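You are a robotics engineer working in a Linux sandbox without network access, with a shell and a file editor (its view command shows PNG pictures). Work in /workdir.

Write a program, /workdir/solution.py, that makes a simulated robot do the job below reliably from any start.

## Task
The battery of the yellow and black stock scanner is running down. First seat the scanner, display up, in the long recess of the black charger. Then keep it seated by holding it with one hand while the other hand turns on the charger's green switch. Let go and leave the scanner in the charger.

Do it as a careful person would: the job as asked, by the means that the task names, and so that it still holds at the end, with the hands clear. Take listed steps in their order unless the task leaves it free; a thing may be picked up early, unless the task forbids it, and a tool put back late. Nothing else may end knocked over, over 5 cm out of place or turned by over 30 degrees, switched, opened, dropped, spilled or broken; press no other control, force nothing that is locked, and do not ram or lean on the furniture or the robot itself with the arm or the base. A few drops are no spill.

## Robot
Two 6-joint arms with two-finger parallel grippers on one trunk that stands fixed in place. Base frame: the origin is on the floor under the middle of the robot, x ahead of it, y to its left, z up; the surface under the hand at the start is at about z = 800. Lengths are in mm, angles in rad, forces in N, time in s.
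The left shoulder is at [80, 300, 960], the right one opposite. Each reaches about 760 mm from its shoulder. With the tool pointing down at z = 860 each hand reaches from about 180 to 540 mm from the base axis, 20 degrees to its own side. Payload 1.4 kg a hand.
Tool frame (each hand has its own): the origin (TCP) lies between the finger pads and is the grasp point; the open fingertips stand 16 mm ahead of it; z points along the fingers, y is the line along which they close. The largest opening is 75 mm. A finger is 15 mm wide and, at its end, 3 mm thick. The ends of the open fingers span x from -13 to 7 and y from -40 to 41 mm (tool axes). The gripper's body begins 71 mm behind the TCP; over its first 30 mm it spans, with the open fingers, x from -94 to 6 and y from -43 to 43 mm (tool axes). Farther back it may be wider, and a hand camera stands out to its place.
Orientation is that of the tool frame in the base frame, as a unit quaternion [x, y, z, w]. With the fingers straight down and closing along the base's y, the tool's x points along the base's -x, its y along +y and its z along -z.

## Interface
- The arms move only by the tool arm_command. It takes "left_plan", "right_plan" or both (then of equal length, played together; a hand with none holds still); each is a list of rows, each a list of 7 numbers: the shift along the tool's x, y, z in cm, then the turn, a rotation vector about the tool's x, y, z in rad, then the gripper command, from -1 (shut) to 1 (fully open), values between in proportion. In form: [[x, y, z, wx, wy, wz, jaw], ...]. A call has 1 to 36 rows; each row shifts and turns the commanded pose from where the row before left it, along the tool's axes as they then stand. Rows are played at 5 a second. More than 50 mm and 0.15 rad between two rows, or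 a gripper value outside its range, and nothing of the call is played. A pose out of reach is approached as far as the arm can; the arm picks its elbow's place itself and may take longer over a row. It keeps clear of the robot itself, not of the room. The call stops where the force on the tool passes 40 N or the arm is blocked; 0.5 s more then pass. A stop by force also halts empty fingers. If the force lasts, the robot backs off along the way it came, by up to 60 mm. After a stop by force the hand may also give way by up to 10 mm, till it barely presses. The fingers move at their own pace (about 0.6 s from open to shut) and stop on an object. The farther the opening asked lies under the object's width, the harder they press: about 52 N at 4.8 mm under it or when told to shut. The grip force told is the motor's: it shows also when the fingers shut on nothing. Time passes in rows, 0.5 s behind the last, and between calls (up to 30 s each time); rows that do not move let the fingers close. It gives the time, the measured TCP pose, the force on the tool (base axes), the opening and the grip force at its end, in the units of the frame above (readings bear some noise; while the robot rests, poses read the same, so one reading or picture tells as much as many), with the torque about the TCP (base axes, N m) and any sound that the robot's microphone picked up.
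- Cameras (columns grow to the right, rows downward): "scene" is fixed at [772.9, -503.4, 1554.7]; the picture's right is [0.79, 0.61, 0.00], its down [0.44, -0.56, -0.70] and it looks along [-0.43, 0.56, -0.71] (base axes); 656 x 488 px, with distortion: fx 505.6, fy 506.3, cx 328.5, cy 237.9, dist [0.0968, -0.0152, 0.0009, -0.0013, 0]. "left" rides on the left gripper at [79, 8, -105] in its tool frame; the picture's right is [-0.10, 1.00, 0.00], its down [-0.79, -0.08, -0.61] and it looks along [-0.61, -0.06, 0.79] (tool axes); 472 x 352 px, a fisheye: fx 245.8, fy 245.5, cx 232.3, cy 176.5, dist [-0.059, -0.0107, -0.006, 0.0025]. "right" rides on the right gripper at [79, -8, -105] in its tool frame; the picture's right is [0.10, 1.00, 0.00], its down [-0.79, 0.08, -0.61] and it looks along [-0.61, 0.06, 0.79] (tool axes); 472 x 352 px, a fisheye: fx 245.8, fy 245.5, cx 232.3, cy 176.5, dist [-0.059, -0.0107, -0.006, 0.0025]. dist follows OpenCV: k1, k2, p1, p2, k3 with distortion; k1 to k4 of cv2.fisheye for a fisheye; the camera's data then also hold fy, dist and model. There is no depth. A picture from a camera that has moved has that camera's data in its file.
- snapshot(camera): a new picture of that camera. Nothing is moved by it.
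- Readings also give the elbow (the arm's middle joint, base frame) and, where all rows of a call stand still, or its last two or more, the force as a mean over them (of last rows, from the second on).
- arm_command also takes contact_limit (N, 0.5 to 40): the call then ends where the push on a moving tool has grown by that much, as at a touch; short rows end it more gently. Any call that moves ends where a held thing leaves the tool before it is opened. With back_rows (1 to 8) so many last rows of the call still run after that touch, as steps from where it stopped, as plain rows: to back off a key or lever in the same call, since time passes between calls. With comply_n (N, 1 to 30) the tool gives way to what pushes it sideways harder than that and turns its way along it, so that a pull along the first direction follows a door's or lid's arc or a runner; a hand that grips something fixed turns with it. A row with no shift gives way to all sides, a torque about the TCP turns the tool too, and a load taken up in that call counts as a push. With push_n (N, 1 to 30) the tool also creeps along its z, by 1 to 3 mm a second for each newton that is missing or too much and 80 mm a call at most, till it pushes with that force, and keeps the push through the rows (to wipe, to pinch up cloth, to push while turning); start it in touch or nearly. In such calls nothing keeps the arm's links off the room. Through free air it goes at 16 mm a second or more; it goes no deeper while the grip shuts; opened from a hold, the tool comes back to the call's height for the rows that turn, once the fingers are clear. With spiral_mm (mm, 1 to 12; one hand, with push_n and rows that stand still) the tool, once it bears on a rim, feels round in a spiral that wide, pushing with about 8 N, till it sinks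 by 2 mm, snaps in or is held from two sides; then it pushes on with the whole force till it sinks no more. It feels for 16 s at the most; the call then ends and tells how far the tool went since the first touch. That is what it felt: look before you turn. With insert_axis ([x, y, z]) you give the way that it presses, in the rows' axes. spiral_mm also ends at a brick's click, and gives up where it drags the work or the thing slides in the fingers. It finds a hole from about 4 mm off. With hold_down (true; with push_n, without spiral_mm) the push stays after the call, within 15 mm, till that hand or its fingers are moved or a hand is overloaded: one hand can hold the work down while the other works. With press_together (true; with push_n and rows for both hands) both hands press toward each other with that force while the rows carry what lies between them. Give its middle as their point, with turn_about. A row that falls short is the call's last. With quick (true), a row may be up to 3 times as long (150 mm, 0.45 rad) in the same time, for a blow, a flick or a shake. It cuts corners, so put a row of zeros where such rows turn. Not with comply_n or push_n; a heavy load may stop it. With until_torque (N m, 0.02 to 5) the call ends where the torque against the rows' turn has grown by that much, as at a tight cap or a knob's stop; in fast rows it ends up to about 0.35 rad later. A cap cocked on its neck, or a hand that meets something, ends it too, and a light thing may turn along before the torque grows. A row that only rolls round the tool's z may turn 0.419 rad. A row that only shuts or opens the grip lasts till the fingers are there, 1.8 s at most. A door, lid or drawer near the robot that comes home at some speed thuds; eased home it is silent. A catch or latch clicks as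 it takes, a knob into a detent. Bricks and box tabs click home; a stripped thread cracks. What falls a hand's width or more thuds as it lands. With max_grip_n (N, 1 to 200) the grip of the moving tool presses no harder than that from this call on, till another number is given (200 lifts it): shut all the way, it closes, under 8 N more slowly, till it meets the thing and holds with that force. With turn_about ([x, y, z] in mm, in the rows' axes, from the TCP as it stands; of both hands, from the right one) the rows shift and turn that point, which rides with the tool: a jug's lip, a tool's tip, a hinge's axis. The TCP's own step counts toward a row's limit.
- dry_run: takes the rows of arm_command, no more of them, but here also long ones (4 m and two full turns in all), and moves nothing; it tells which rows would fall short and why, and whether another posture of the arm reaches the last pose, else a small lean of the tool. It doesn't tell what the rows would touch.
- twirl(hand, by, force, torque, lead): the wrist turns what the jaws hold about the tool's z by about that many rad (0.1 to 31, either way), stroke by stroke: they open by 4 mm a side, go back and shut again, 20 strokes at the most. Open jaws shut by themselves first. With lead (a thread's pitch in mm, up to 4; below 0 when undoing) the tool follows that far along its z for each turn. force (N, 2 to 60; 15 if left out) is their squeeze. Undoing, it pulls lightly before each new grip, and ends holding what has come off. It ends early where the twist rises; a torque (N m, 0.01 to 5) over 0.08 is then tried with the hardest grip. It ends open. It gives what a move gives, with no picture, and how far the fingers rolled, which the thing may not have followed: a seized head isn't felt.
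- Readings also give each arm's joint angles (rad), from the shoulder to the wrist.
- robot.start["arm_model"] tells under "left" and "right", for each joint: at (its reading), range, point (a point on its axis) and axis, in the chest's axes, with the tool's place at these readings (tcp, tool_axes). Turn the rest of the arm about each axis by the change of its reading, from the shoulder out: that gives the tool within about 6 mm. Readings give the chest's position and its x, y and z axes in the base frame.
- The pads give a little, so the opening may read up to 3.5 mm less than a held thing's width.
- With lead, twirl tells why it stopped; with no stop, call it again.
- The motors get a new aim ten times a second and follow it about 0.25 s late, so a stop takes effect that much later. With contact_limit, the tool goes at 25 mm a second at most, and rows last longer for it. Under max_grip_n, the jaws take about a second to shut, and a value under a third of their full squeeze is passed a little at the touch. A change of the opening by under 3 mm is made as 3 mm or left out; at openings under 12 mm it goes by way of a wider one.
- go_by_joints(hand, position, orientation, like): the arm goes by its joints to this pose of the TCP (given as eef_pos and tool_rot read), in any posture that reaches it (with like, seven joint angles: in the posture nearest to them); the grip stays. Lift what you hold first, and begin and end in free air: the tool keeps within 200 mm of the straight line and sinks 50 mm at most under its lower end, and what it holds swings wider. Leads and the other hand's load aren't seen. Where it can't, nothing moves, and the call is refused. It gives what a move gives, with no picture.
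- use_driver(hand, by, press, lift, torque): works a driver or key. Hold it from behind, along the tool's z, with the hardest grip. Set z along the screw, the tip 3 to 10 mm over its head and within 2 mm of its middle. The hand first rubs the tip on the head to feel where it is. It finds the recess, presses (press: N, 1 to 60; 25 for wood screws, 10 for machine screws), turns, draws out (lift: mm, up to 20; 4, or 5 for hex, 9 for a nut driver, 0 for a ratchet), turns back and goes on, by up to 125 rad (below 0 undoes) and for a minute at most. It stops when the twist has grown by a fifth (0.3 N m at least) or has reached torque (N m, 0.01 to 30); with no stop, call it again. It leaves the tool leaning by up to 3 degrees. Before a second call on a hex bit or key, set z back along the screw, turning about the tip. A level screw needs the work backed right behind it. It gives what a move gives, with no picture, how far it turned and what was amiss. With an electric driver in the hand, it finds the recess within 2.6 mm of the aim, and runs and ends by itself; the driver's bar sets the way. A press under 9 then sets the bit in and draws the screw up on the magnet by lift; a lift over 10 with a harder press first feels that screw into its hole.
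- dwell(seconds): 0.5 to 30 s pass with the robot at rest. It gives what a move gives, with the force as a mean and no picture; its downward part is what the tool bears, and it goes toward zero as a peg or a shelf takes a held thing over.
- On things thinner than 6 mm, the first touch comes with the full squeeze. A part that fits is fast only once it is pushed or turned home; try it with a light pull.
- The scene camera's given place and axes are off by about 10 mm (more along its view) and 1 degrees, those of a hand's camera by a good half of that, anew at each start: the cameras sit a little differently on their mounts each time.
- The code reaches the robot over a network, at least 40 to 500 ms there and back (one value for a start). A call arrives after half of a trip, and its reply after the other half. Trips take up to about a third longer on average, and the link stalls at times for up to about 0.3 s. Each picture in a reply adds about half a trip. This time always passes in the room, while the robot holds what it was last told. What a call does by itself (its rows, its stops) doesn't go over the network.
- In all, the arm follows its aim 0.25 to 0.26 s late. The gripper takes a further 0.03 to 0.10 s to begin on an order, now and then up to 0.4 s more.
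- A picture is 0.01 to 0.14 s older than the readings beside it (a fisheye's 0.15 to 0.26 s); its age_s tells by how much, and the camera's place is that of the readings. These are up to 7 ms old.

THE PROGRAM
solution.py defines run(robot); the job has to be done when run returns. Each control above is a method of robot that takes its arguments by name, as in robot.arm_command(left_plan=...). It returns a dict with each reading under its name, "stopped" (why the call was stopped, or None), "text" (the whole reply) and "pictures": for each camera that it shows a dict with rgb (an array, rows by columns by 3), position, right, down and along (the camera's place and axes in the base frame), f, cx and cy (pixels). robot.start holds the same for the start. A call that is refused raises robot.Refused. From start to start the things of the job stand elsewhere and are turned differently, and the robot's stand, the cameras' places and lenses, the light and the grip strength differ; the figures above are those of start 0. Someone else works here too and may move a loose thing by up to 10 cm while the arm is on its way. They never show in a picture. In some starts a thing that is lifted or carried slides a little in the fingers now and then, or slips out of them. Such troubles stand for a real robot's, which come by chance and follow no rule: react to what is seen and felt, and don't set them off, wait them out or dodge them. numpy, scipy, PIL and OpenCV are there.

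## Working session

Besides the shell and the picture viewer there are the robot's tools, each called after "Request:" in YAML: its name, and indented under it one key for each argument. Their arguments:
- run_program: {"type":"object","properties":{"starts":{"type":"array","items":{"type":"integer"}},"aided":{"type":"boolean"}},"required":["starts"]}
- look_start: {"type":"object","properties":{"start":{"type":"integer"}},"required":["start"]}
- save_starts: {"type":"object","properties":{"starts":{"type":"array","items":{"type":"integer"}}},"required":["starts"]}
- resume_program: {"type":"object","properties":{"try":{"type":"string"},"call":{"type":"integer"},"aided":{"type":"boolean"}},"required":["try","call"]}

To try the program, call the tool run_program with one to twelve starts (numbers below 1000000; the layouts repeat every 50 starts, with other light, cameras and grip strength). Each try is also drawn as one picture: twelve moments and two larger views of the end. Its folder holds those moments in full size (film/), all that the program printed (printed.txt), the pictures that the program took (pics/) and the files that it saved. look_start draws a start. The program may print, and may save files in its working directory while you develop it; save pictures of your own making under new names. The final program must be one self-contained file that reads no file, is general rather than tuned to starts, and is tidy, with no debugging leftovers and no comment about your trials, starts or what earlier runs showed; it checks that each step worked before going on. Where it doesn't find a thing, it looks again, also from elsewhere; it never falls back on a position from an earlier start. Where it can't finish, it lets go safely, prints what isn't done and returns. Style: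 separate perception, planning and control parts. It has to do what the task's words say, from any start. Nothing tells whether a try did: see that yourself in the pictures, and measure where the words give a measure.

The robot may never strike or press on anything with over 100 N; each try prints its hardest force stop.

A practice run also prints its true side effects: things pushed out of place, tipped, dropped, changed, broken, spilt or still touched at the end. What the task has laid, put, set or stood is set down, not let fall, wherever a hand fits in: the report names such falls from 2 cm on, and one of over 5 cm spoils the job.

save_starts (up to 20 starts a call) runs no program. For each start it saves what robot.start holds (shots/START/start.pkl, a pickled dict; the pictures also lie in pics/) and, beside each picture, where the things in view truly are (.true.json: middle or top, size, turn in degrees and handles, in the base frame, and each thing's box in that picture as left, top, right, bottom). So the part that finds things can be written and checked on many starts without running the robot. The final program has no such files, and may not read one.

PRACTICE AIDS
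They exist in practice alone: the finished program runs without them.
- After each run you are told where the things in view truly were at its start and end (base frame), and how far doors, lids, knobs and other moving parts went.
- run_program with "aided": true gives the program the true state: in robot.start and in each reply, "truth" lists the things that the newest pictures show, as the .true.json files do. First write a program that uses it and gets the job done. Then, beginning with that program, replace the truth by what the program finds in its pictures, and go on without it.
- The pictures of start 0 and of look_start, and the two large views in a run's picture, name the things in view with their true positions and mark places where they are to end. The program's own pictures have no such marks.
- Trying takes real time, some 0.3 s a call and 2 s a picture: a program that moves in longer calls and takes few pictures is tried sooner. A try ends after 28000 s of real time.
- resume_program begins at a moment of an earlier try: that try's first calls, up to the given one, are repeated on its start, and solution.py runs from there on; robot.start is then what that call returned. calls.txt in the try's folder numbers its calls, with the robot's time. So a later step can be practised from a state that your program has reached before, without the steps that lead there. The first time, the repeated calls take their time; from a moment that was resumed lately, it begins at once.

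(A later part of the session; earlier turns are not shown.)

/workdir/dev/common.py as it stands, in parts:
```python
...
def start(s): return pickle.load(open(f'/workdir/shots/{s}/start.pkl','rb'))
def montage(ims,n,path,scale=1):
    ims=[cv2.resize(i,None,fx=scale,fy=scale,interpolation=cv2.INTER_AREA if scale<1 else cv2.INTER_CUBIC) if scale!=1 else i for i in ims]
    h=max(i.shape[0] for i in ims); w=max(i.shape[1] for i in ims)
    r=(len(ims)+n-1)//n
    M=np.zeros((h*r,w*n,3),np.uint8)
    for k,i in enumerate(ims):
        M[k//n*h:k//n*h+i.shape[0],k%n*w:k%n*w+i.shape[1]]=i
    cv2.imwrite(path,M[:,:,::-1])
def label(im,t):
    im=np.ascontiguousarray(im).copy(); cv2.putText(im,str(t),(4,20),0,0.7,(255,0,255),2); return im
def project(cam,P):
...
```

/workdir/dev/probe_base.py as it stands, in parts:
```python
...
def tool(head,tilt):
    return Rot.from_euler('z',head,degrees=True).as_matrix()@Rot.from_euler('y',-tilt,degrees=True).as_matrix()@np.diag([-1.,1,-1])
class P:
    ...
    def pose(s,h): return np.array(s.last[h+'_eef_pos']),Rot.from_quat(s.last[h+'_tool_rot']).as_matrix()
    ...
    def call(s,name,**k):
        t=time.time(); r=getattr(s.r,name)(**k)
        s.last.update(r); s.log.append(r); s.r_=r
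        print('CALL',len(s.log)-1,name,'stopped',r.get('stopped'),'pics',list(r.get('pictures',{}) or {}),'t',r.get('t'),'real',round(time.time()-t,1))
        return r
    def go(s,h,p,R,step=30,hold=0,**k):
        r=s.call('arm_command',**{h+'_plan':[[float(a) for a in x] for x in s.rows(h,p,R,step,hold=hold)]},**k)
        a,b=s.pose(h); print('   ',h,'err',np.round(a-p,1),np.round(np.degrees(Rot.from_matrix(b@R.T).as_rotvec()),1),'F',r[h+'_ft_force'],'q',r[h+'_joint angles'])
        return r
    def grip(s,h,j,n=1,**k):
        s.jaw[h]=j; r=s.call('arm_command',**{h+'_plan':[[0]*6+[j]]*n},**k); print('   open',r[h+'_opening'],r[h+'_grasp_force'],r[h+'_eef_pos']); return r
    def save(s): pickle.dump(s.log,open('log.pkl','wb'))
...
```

View /workdir/runs/004_start12/film.png

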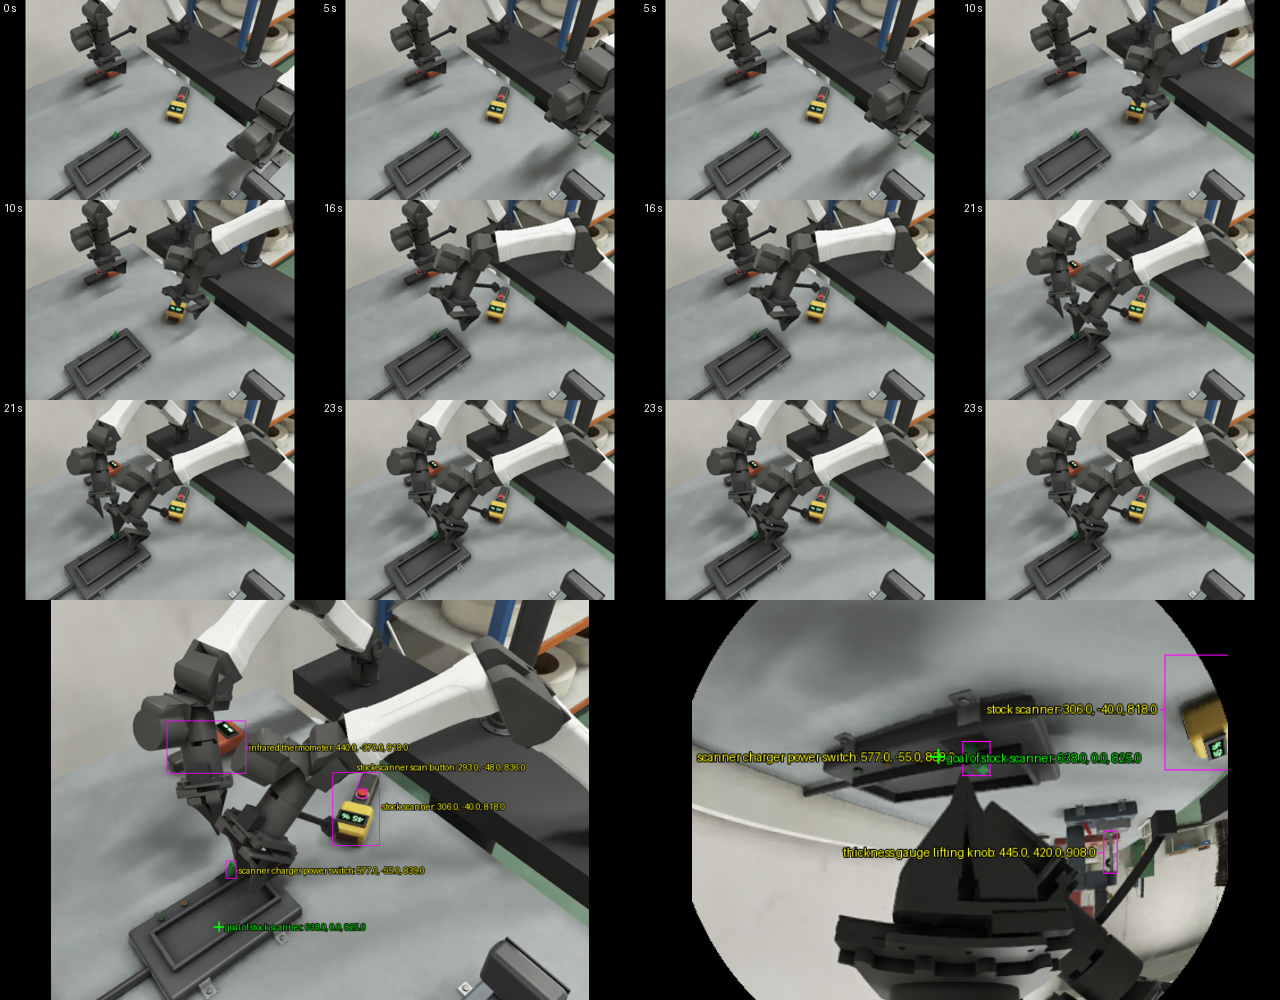

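```bash
cd /workdir; cat dev/probe_base.py > solution.py; cat >> solution.py <<'E'
def run(robot):
    p=P(robot)
    def snap(*c):
        for k in c: p.call('snapshot',camera=k)
    def tiny(h,v,n):
        a0=p.pose(h)[0]; out=[]
        for i in range(n):
            R=p.pose(h)[1]
            r=robot.arm_command(**{h+'_plan':[[float(x) for x in R.T@np.array(v)/10]+[0,0,0,p.jaw[h]]]}); p.last.update(r)
            out.append(np.round(p.pose(h)[0]-a0,1).tolist())
        print('tiny',v,out)
    try:
        a,R=p.pose('left')
        p.go('left',a+[-20,-40,90],tool(0,0)); snap('left')
        p.go('left',[360,200,960],tool(60,30)); snap('left')
        p.go('left',[380,120,930],tool(0,0)); snap('left')
        p.go('left',[385,105,880],tool(-80,0)); snap('left')
        p.go('left',[385,105,880],tool(-80,35)); snap('left')
        p.go('left',[385,105,900],tool(-20,0)); snap('left')
        p.go('left',[385,105,880],tool(10,20)); snap('left')
        p.go('left',[385,105,880],tool(50,10)); snap('left')
        p.go('left',[560,30,980],tool(-10,20)); snap('left')
        p.go('left',[600,0,930],tool(-10,40)); snap('left')
        p.go('left',[575,0,890],tool(0,50)); snap('left')
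        tiny('left',[0,1,0],8); tiny('left',[0,-1,0],10); tiny('left',[1,0,0],8); tiny('left',[-1,0,0],10); tiny('left',[0,0,1],10); tiny('left',[0,0,-1],10)
        p.go('right',[520,-190,940],tool(50,15)); snap('right')
        p.go('right',[580,-130,900],tool(70,30)); snap('right','left')
        p.grip('left',-0.1); snap('right','left')
        p.go('right',[520,-130,880],tool(45,30)); snap('right','left')
        p.go('right',[520,-130,900],tool(80,45)); snap('right','left')
        p.grip('right',-1); snap('right','left')
        p.grip('left',-1); snap('right','left','scene')
    finally: p.save()
E
```

```text
(no output)
```

Request:
run_program:
  starts: [9]

```text
start 9: the program ran to its end; ended at 77 s after 99 calls; force stops 0; side effects: none; picture: runs/005_start9/film.png
truly, at the start (base frame, mm): stock scanner middle [380.0, 108.0, 818.0], turned -176.0 degrees; scanner cradle top [638.0, 0.0, 825.0], turned -90.0 degrees; scanner charger power switch middle [577.0, -55.0, 839.0], turned to -0.0 degrees (shut 0.0, open 56.0); thickness gauge zero button middle [451.0, 356.0, 988.0], slid to -0.0 (shut 0.0, open 4.0); thickness gauge lifting knob middle [445.0, 420.0, 908.0], slid to -0.0 (shut 0.0, open 18.0); stock scanner scan button middle [379.0, 123.0, 836.0], slid to -0.0 (shut 0.0, open 4.0); thickness gauge power switch middle [497.0, 340.0, 844.0], turned to -0.0 degrees (shut 0.0, open 56.0); infrared thermometer middle [625.0, -370.0, 818.0], turned 90.0 degrees; infrared thermometer measure button middle [640.0, -370.0, 836.0], slid to -0.0 (shut 0.0, open 4.0); mixing bench third drawer middle [375.0, -67.0, 691.0], slid to 0.0 (shut 0.0, open 330.0)
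truly, at the end (base frame, mm): stock scanner middle [380.0, 108.0, 818.0], turned -176.0 degrees; scanner cradle top [638.0, 0.0, 825.0], turned -90.0 degrees; scanner charger power switch middle [577.0, -55.0, 839.0], turned to -0.0 degrees (shut 0.0, open 56.0); stock scanner scan button middle [379.0, 123.0, 836.0], slid to -0.0 (shut 0.0, open 4.0); infrared thermometer middle [625.0, -370.0, 818.0], turned 90.0 degrees; infrared thermometer measure button middle [640.0, -370.0, 836.0], slid to -0.0 (shut 0.0, open 4.0); thickness gauge lifting knob middle [445.0, 420.0, 908.0], slid to -0.0 (shut 0.0, open 18.0)
truly, parts that move: scanner charger power switch turns from 0 (shut) to 56 (open) degrees: -0 at the start, -0 to -0 on the way, -0 at the end; thickness gauge zero button slides from 0 (shut) to 4 (open) mm: -0 at the start, -0 to -0 on the way, -0 at the end; thickness gauge lifting knob slides from 0 (shut) to 18 (open) mm: -0 at the start, -0 to -0 on the way, -0 at the end; stock scanner scan button slides from 0 (shut) to 4 (open) mm: -0 at the start, -0 to -0 on the way, -0 at the end; thickness gauge power switch turns from 0 (shut) to 56 (open) degrees: -0 at the start, -0 to -0 on the way, -0 at the end; infrared thermometer measure button slides from 0 (shut) to 4 (open) mm: -0 at the start, -0 to -0 on the way, -0 at the end; mixing bench third drawer slides from 0 (shut) to 330 (open) mm: 0 at the start, 0 to 0 on the way, 0 at the end
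[5.1, -1.7, 3.4], [5.1, -1.7, 3.4], [6.9, -2.3, 3.9]]
tiny [-1, 0, 0] [[-0.2, -0.4, 0.3], [-0.1, -0.7, 0.7], [-0.6, -1.6, 0.4], [-1.4, -1.5, -0.5], [-2.7, -0.8, -3.3], [-5.1, 0.7, -8.1], [-6.1, 1.3, -10.4], [-6.1, 1.3, -10.5], [-7.2, 0.8, -11.2], [-9.3, 1.4, -16.2]]
tiny [0, 0, 1] [[-0.2, 0.1, 1.1], [-0.2, 0.1, 1.2], [-0.2, 0.0, 1.5], [0.0, -0.1, 2.1], [-0.1, -0.2, 2.1], [-0.3, -0.1, 2.6], [-0.1, -0.4, 4.3], [-0.1, -0.3, 5.3], [-0.1, -0.3, 5.4], [-0.6, 0.0, 5.3]]
tiny [0, 0, -1] [[0.0, -0.1, 0.1], [0.0, -0.2, 0.1], [0.0, -0.2, 0.2], [0.2, 0.0, 0.2], [0.1, -0.3, 0.2], [0.2, -0.1, 0.2], [0.5, -0.2, 0.3], [0.7, -0.4, -0.1], [0.9, -0.5, -0.5], [0.0, 0.0, -3.2]]
CALL 23 arm_command stopped None pics [] t 67.9 real 3.2
    right err [ 0.3 -0.4  4. ] [ 0.2 -0.7 -0.4] F [-1.5, 0.4, 0.4] q [0.232, 0.777, 0.0, 0.874, 1.265, 1.417, -0.616]
CALL 24 snapshot stopped None pics ['right'] t None real 1.4
CALL 25 arm_command stopped None pics [] t 69.3 real 1.8
    right err [-0.5 -3.3 -3.7] [-0.4  0.1 -0.4] F [-6.2, -3.0, -2.0] q [0.244, 1.037, 0.0, 0.621, 1.171, 1.15, -0.906]
CALL 26 snapshot stopped None pics ['right'] t None real 1.1
CALL 27 snapshot stopped None pics ['left'] t None real 0.9
CALL 28 arm_command stopped None pics [] t 70.6 real 1.4
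   open 34.0 0.1 [578.4, -5.4, 899.5]
CALL 29 snapshot stopped None pics ['right'] t None real 1.1
CALL 30 snapshot stopped None pics ['left'] t None real 0.8
CALL 31 arm_command stopped None pics [] t 72.2 real 1.8
    right err [ 1.3  3.  -5. ] [0.3 1.  0.7] F [11.5, 2.0, -0.2] q [0.312, 0.642, 0.0, 1.424, 0.616, 1.326, -0.422]
CALL 32 snapshot stopped None pics ['right'] t None real 1.2
CALL 33 snapshot stopped None pics ['left'] t None real 0.8
CALL 34 arm_command stopped None pics [] t 74.2 real 2.3
    right err [-2.1  1.9  7.1] [-0.1 -1.  -0.5] F [-4.5, 0.3, 0.4] q [0.195, 0.623, 0.0, 1.388, 0.761, 0.859, -1.059]
CALL 35 snapshot stopped None pics ['right'] t None real 1.1
CALL 36 snapshot stopped None pics ['left'] t None real 0.8
CALL 37 arm_command stopped None pics [] t 75.5 real 1.4
   open 0.0 44.3 [517.3, -128.9, 905.0]
CALL 38 snapshot stopped None pics ['right'] t None real 0.9
CALL 39 snapshot stopped None pics ['left'] t None real 0.8
CALL 40 arm_command stopped None pics [] t 76.6 real 1.2
   open 0.0 43.8 [578.7, -6.1, 899.7]
CALL 41 snapshot stopped None pics ['right'] t None real 0.9
CALL 42 snapshot stopped None pics ['left'] t None real 0.8
CALL 43 snapshot stopped None pics ['scene'] t None real 0.6
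```

```bash
cd /workdir; grep -B1 tiny runs/005_start9/printed.txt | cut -c1-400; cd dev; python3 -c "
from common import *
L=pickle.load(open('../runs/005_start9/log.pkl','rb'))
ims=[label(p['rgb'],f'{i}{c[0]}') for i,r in enumerate(L) if i for c,p in r.get('pictures',{}).items() if c!='scene']
montage(ims[:12],4,'../view/a.png'); montage(ims[12:],4,'../view/b.png')
"
```

```text
CALL 22 snapshot stopped None pics ['left'] t None real 0.9
tiny [0, 1, 0] [[-0.9, 1.4, -2.5], [-1.5, 2.7, -3.2], [-1.0, 3.3, -3.5], [-0.3, 4.0, -4.0], [-0.3, 4.0, -4.1], [-1.0, 5.1, -3.9], [-1.8, 6.0, -4.2], [-2.8, 6.5, -5.6]]
tiny [0, -1, 0] [[0.0, 0.0, 0.0], [-0.1, -0.1, -0.1], [0.2, -0.8, 0.8], [2.2, -2.4, 5.0], [2.8, -3.2, 7.1], [3.3, -4.6, 10.3], [3.4, -4.6, 10.3], [3.0, -5.9, 10.6], [3.0, -5.9, 10.7], [3.2, -6.8, 12.5]]
tiny [1, 0, 0] [[2.0, -1.5, 2.9], [2.1, -1.6, 3.0], [3.4, -2.0, 3.4], [3.6, -2.0, 4.9], [4.6, -2.2, 3.1], [5.1, -1.7, 3.4], [5.1, -1.7, 3.4], [6.9, -2.3, 3.9]]
tiny [-1, 0, 0] [[-0.2, -0.4, 0.3], [-0.1, -0.7, 0.7], [-0.6, -1.6, 0.4], [-1.4, -1.5, -0.5], [-2.7, -0.8, -3.3], [-5.1, 0.7, -8.1], [-6.1, 1.3, -10.4], [-6.1, 1.3, -10.5], [-7.2, 0.8, -11.2], [-9.3, 1.4, -16.2]]
tiny [0, 0, 1] [[-0.2, 0.1, 1.1], [-0.2, 0.1, 1.2], [-0.2, 0.0, 1.5], [0.0, -0.1, 2.1], [-0.1, -0.2, 2.1], [-0.3, -0.1, 2.6], [-0.1, -0.4, 4.3], [-0.1, -0.3, 5.3], [-0.1, -0.3, 5.4], [-0.6, 0.0, 5.3]]
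tiny [0, 0, -1] [[0.0, -0.1, 0.1], [0.0, -0.2, 0.1], [0.0, -0.2, 0.2], [0.2, 0.0, 0.2], [0.1, -0.3, 0.2], [0.2, -0.1, 0.2], [0.5, -0.2, 0.3], [0.7, -0.4, -0.1], [0.9, -0.5, -0.5], [0.0, 0.0, -3.2]]
```

View /workdir/view/a.png

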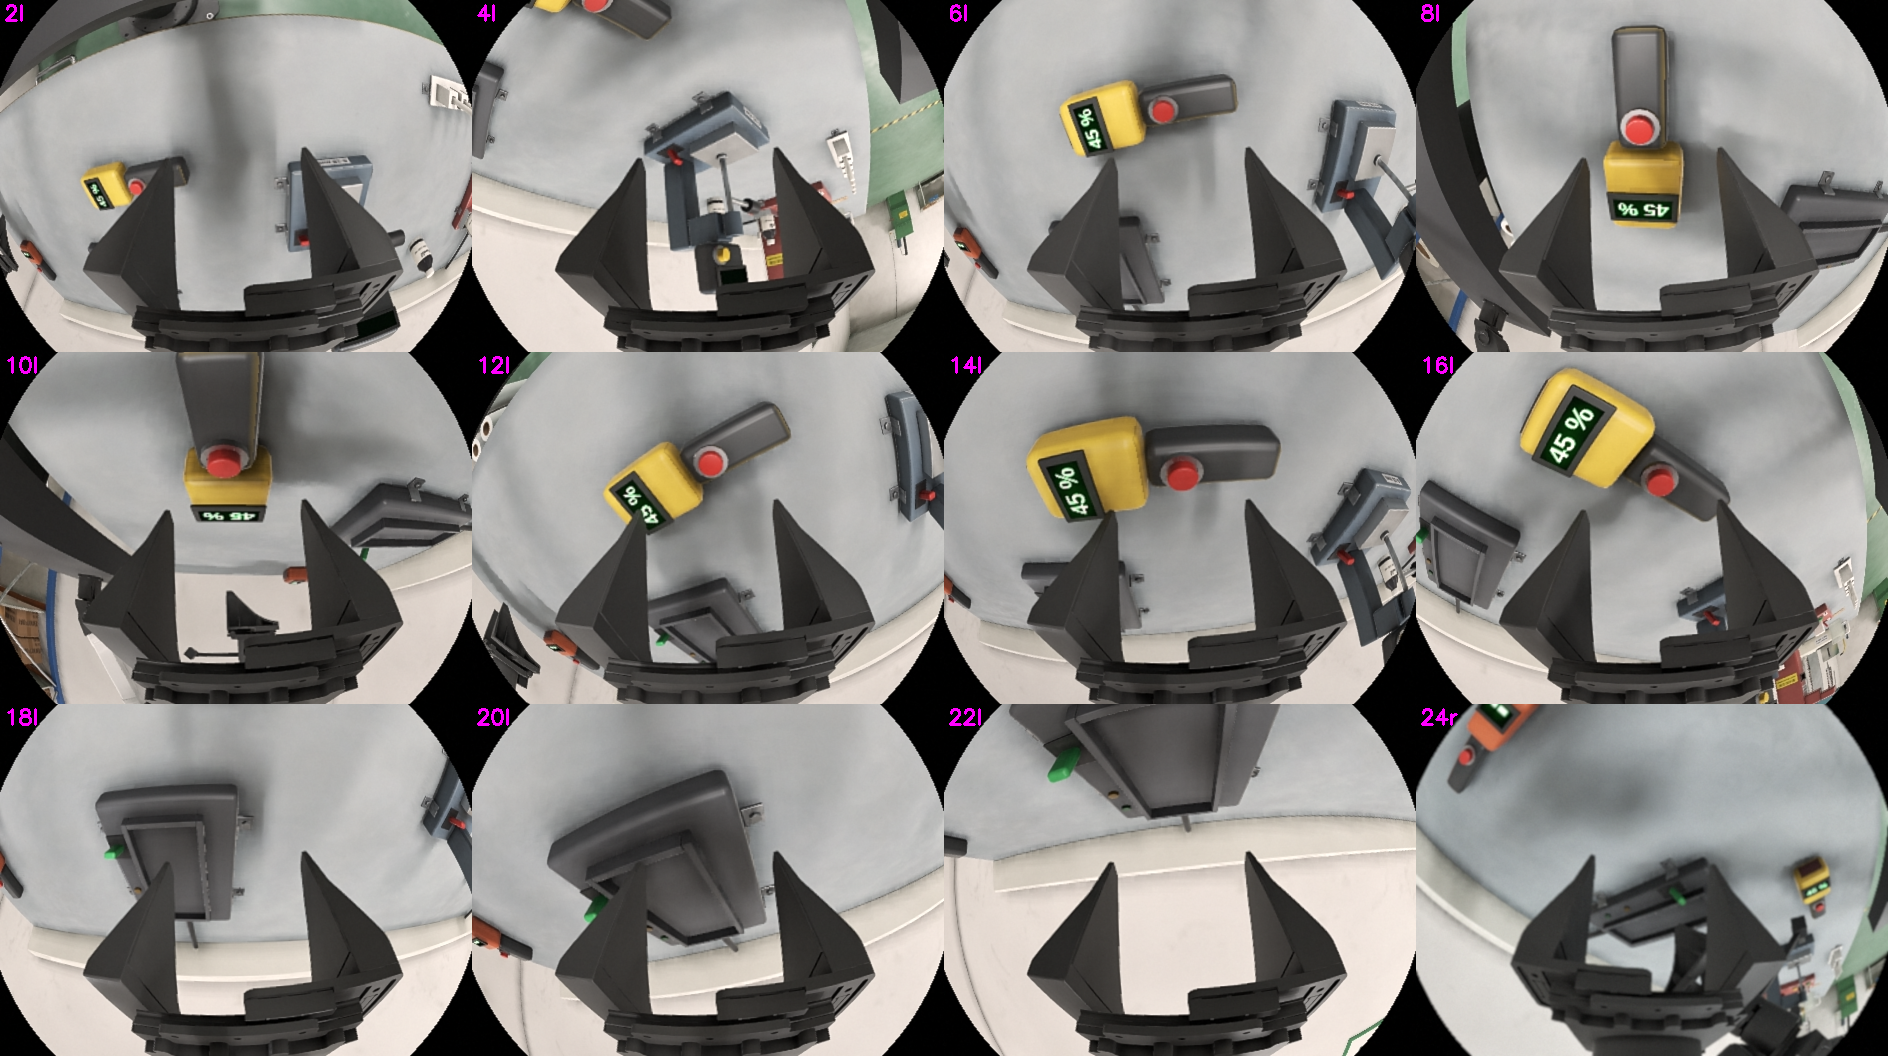

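View /workdir/view/b.png

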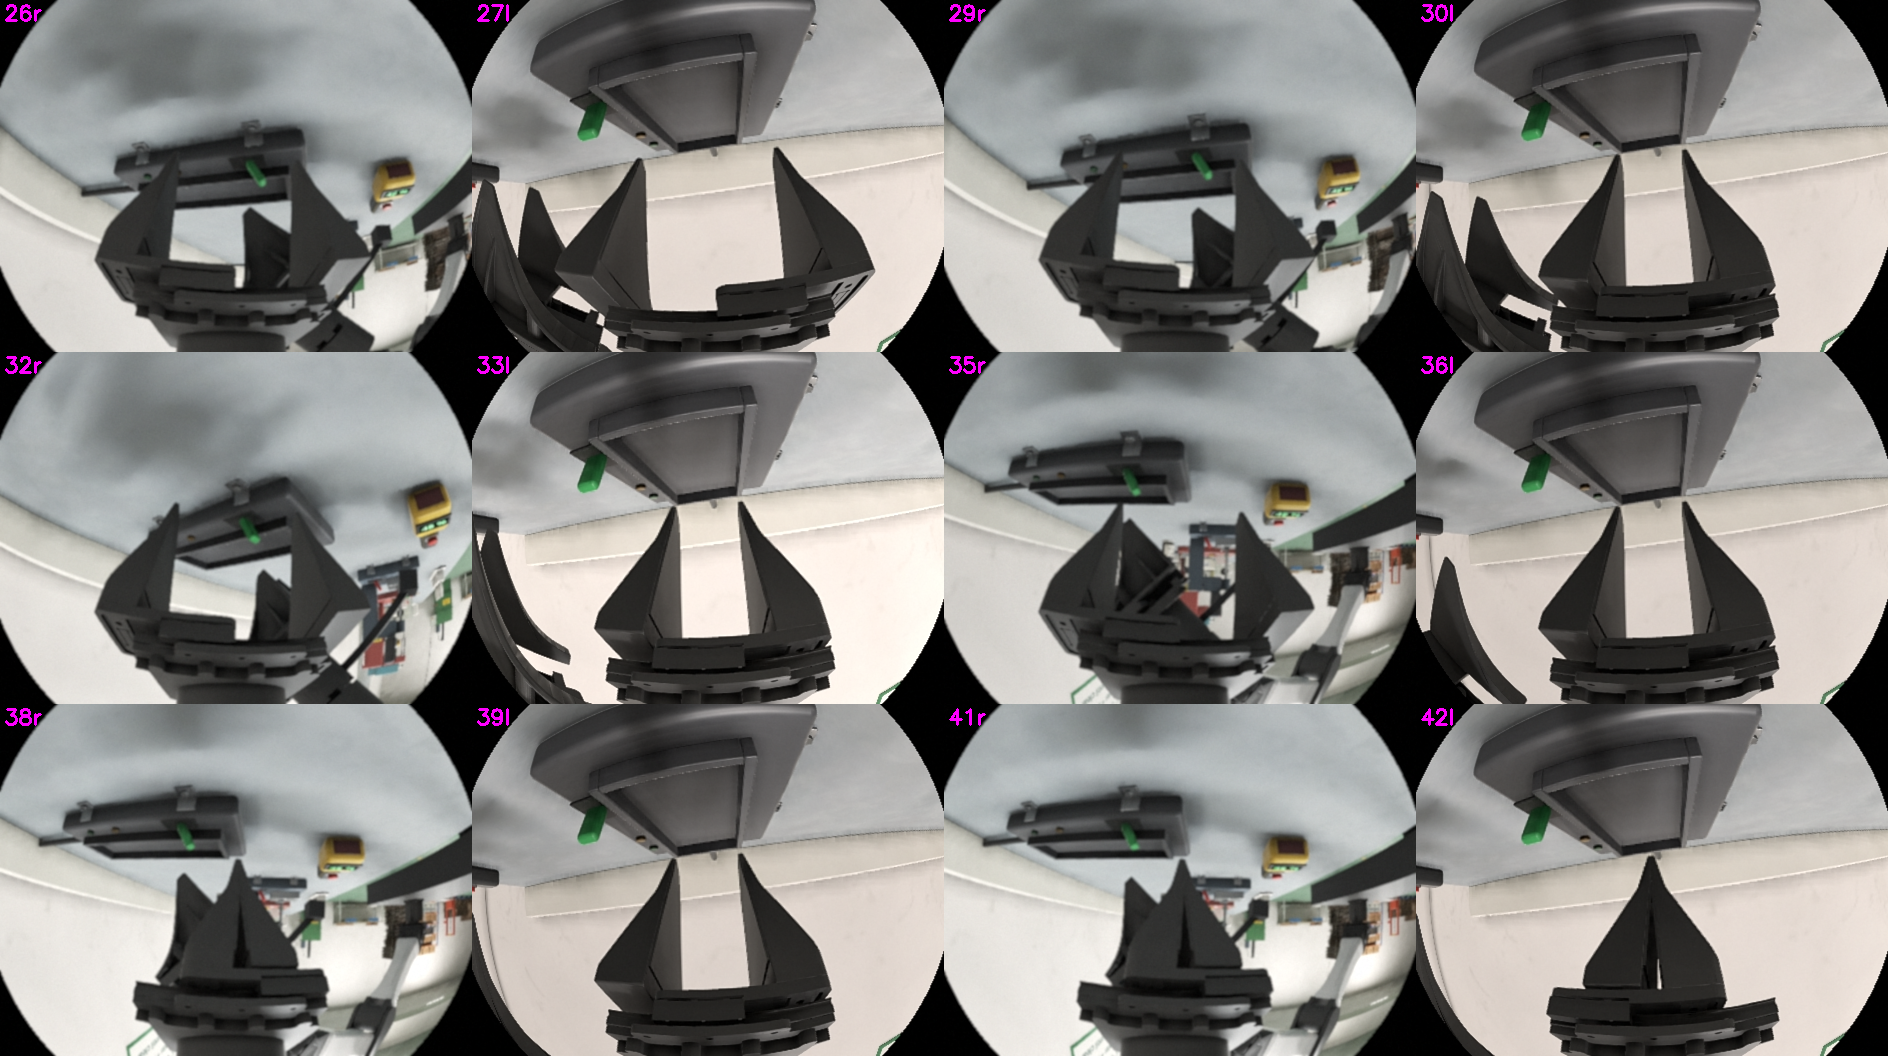

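```bash
cd /workdir/dev; python3 -c "
from common import *
from scipy.spatial.transform import Rotation as Rot
L=pickle.load(open('../runs/005_start9/log.pkl','rb'))
for i in (21,23,28): print(L[i]['left_eef_pos'],np.degrees(Rot.from_quat(L[i]['left_tool_rot']).as_euler('xyz')).round(1),L[i]['left_joint angles'],L[i]['left_ft_force'])
ims=[]
for i in (22,42):
    im=cv2.resize(L[i]['pictures']['left']['rgb'][130:352,70:420],None,fx=4,fy=4,interpolation=cv2.INTER_CUBIC)
    im=(255*(im/255.)**0.55).astype(np.uint8)
    for x in range(80,420,20): cv2.line(im,((x-70)*4+2,0),((x-70)*4+2,8),(255,0,0)); cv2.putText(im,str(x),((x-70)*4-12,22),0,0.45,(255,0,0))
    for y in range(140,352,20): cv2.line(im,(0,(y-130)*4+2),(8,(y-130)*4+2),(255,0,0)); cv2.putText(im,str(y),(10,(y-130)*4+6),0,0.45,(255,0,0))
    ims.append(im)
montage(ims,1,'../view/a.png')
"
```

```text
[580.9, -4.4, 903.2] [-178.7   51.5 -179.4] [0.625, 0.827, 0.0, 1.166, 0.346, 2.035, 0.426] [8.5, -6.6, 0.5]
[578.2, -5.5, 899.9] [-179.1   51.1 -179.7] [0.63, 0.829, 0.0, 1.173, 0.347, 2.037, 0.429] [3.9, -2.9, -0.5]
[578.4, -5.4, 899.5] [-179.1   51.2 -179.7] [0.63, 0.829, 0.0, 1.175, 0.344, 2.037, 0.429] [3.3, -2.2, -1.5]
```

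View /workdir/view/a.png

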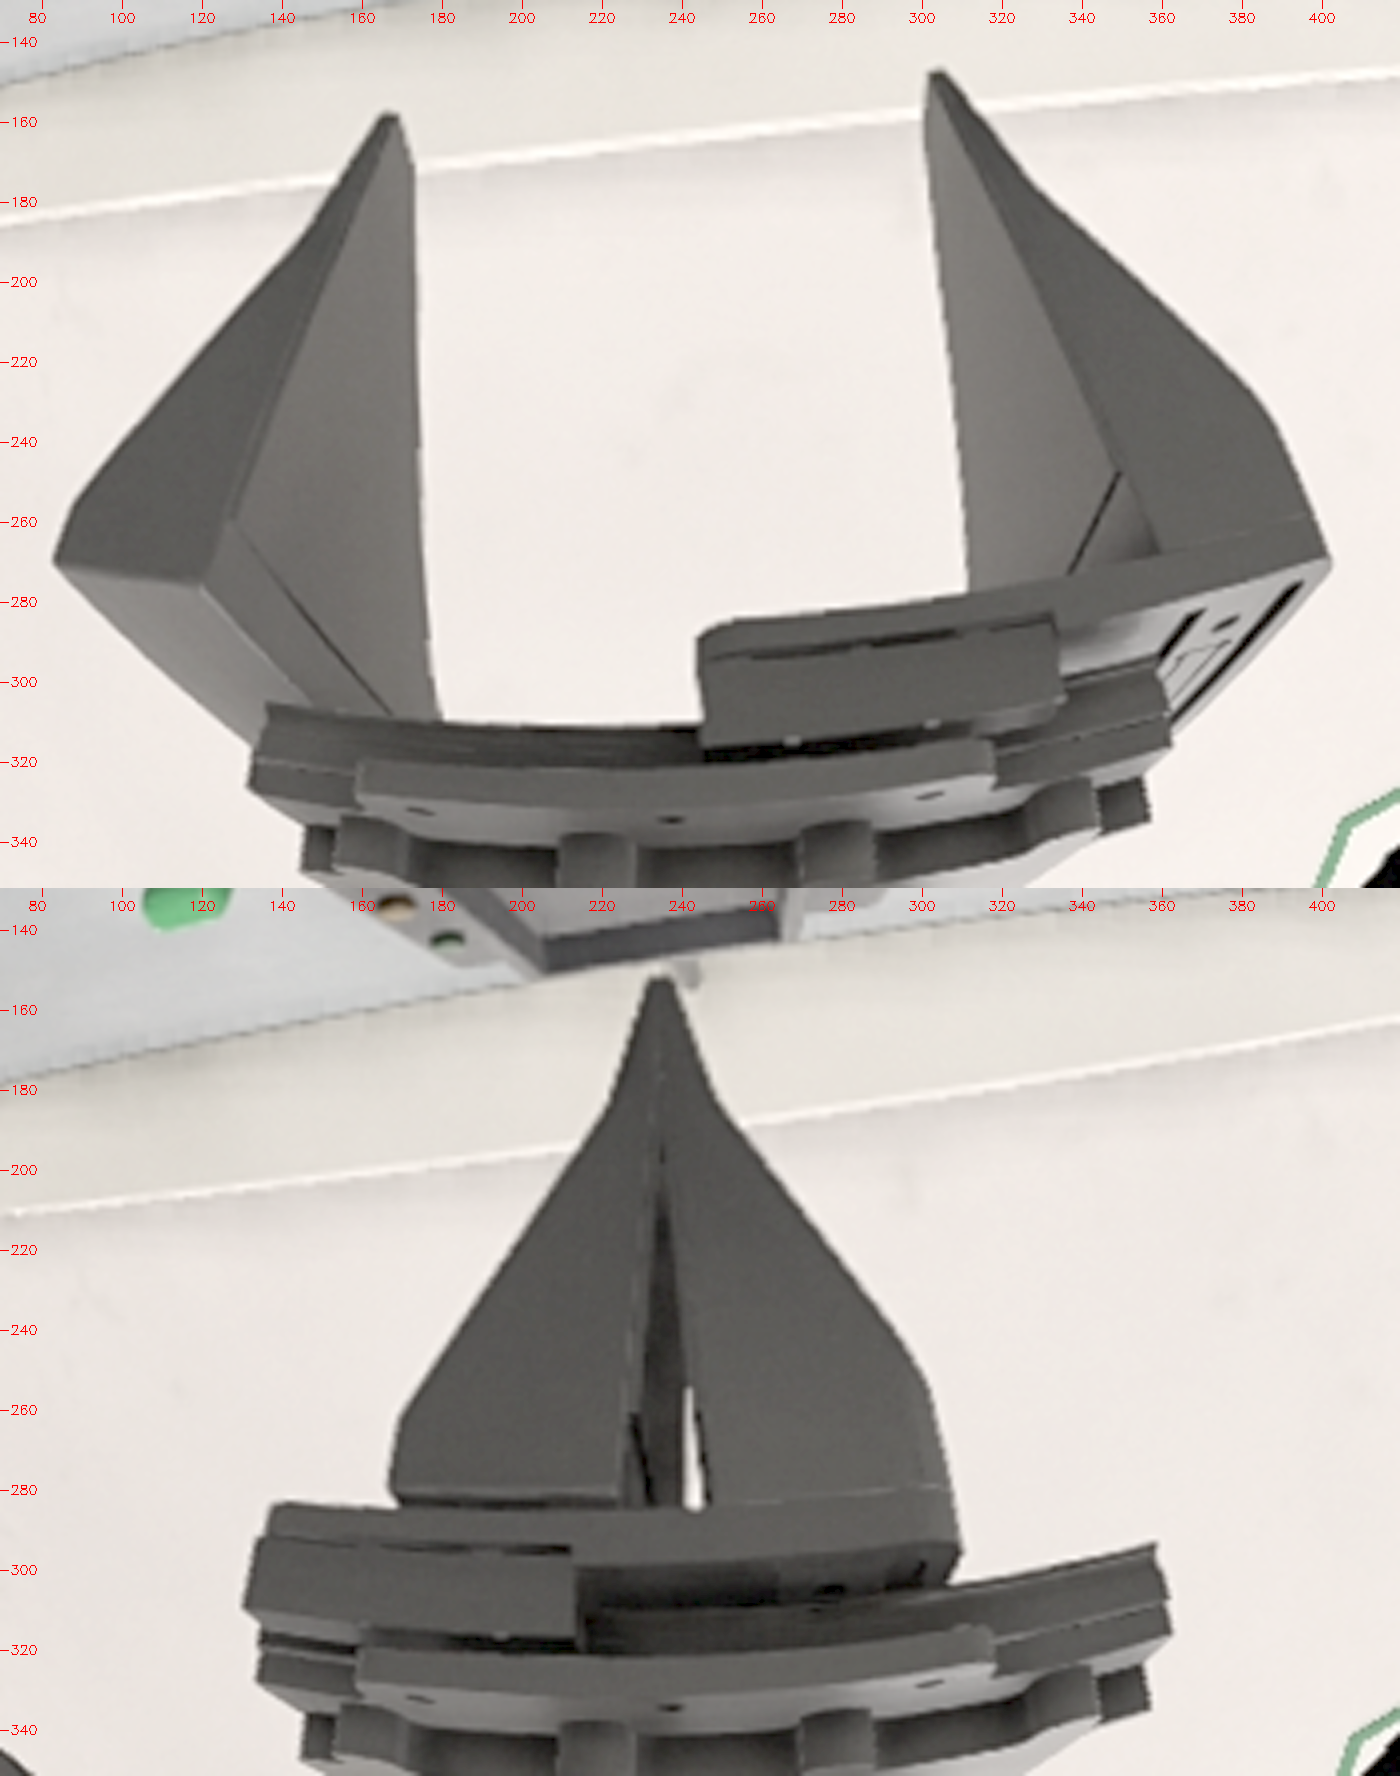

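```bash
cd /workdir/dev; cat > tri.py <<'E'
from common import *
from scipy.spatial.transform import Rotation as Rot
from scipy.optimize import least_squares
L=pickle.load(open('../runs/005_start9/log.pkl','rb'))
def toolcam(pic,r,h):
    R=Rot.from_quat(r[h+'_tool_rot']).as_matrix();p=np.array(r[h+'_eef_pos'])
    c=dict(pic); c['position']=R.T@(pic['position']-p)
    for k in('right','down','along'): c[k]=R.T@pic[k]
    return c
c=toolcam(L[42]['pictures']['left'],L[40],'left'); print({k:np.round(c[k],3) for k in('position','right','down','along')})
for name,a,b,s in [('tip-',(166.5,158),(233,152),-1),('tip+',(303.5,147),(236,151.5),1),('outer shoulder-',(88,255),(169.5,262),-1),('outer base-',(83,270),(166.5,280),-1),('inner base-',(120,276),(224,281),-1),('shoulder+',(387,232),(301,250),1),('carrier out+',(402,270),(309.5,294),1),('carrier in+',(244,288),(137,285),1),('neck-',(143,191),(221.5,184),-1),('neck+',(326,174),(248,183),1),('block',(333,285),(212,295),1),('block2',(335,306),(213,319),1)]:
    f=lambda P:np.r_[project(c,P+[0,s*37.5,0])[0]-a,project(c,P)[0]-b]
    r=least_squares(f,np.array([0.,0,-20])); print(name,r.x.round(1),np.abs(r.fun).max().round(1))
for s in range(8):
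    S=start(s)
    for h in ('left','right'):
        k=toolcam(S['pictures'][h],S,h); print(s,h,np.round(k['position'],1),np.round(k['along'],3),round(k['f'],1),k['cx'],k['cy'],k['dist'])
E
python3 tri.py
```

```text
{'position': array([  79.261,    8.004, -104.07 ]), 'right': array([-0.097,  0.995, -0.001]), 'down': array([-0.788, -0.078, -0.611]), 'along': array([-0.608, -0.059,  0.792])}
tip- [9.6 1.7 8.2] 0.1
tip+ [9.  3.3 9.2] 0.1
outer shoulder- [  9.8 -20.8 -59.3] 0.8
outer base- [  9.5 -20.8 -66.8] 0.5
inner base- [ 10.3  -1.3 -67.5] 0.5
shoulder+ [  7.6  25.3 -55.6] 1.4
carrier out+ [  7.1  25.4 -73.8] 0.2
carrier in+ [  7.2 -32.8 -68.9] 0.4
neck- [ 11.8  -3.2 -21.5] 0.7
neck+ [  8.7   8.3 -17. ] 1.4
block [ 10.5  -4.9 -73.1] 1.1
block2 [  7.8  -4.8 -80.2] 0.0
0 left [  80.2    7.3 -104.2] [-0.61  -0.061  0.79 ] 245.8 232.3 176.5 [-0.059  -0.0107 -0.006   0.0025]
0 right [  78.8   -7.8 -104. ] [-0.611  0.06   0.789] 245.8 232.3 176.5 [-0.059  -0.0107 -0.006   0.0025]
1 left [  80.3    8.1 -104.4] [-0.609 -0.06   0.791] 245.8 232.3 176.5 [-0.059  -0.0107 -0.006   0.0025]
1 right [  78.9   -7.8 -104.4] [-0.609  0.059  0.791] 245.8 232.3 176.5 [-0.059  -0.0107 -0.006   0.0025]
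2 left [  79.5    8.7 -104.8] [-0.609 -0.059  0.791] 245.8 232.3 176.5 [-0.059  -0.0107 -0.006   0.0025]
2 right [  79.2   -8.  -104.6] [-0.608  0.058  0.792] 245.8 232.3 176.5 [-0.059  -0.0107 -0.006   0.0025]
3 left [  78.3    7.  -104.6] [-0.608 -0.057  0.792] 245.8 232.3 176.5 [-0.059  -0.0107 -0.006   0.0025]
3 right [  79.3   -7.2 -104.3] [-0.609  0.061  0.791] 245.8 232.3 176.5 [-0.059  -0.0107 -0.006   0.0025]
4 left [  80.     8.4 -104.5] [-0.608 -0.06   0.791] 245.8 232.3 176.5 [-0.059  -0.0107 -0.006   0.0025]
4 right [  79.1   -8.2 -104.6] [-0.609  0.058  0.791] 245.8 232.3 176.5 [-0.059  -0.0107 -0.006   0.0025]
5 left [  78.9    6.7 -104.7] [-0.609 -0.058  0.791] 245.8 232.3 176.5 [-0.059  -0.0107 -0.006   0.0025]
5 right [  78.7   -7.4 -104.4] [-0.608  0.06   0.792] 245.8 232.3 176.5 [-0.059  -0.0107 -0.006   0.0025]
6 left [  79.5    8.3 -104.6] [-0.609 -0.059  0.791] 245.8 232.3 176.5 [-0.059  -0.0107 -0.006   0.0025]
6 right [  79.5   -8.5 -104.2] [-0.61   0.061  0.79 ] 245.8 232.3 176.5 [-0.059  -0.0107 -0.006   0.0025]
7 left [  79.8    8.7 -104.4] [-0.609 -0.061  0.791] 245.8 232.3 176.5 [-0.059  -0.0107 -0.006   0.0025]
7 right [  79.3   -8.3 -104.3] [-0.608  0.059  0.792] 245.8 232.3 176.5 [-0.059  -0.0107 -0.006   0.0025]
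```

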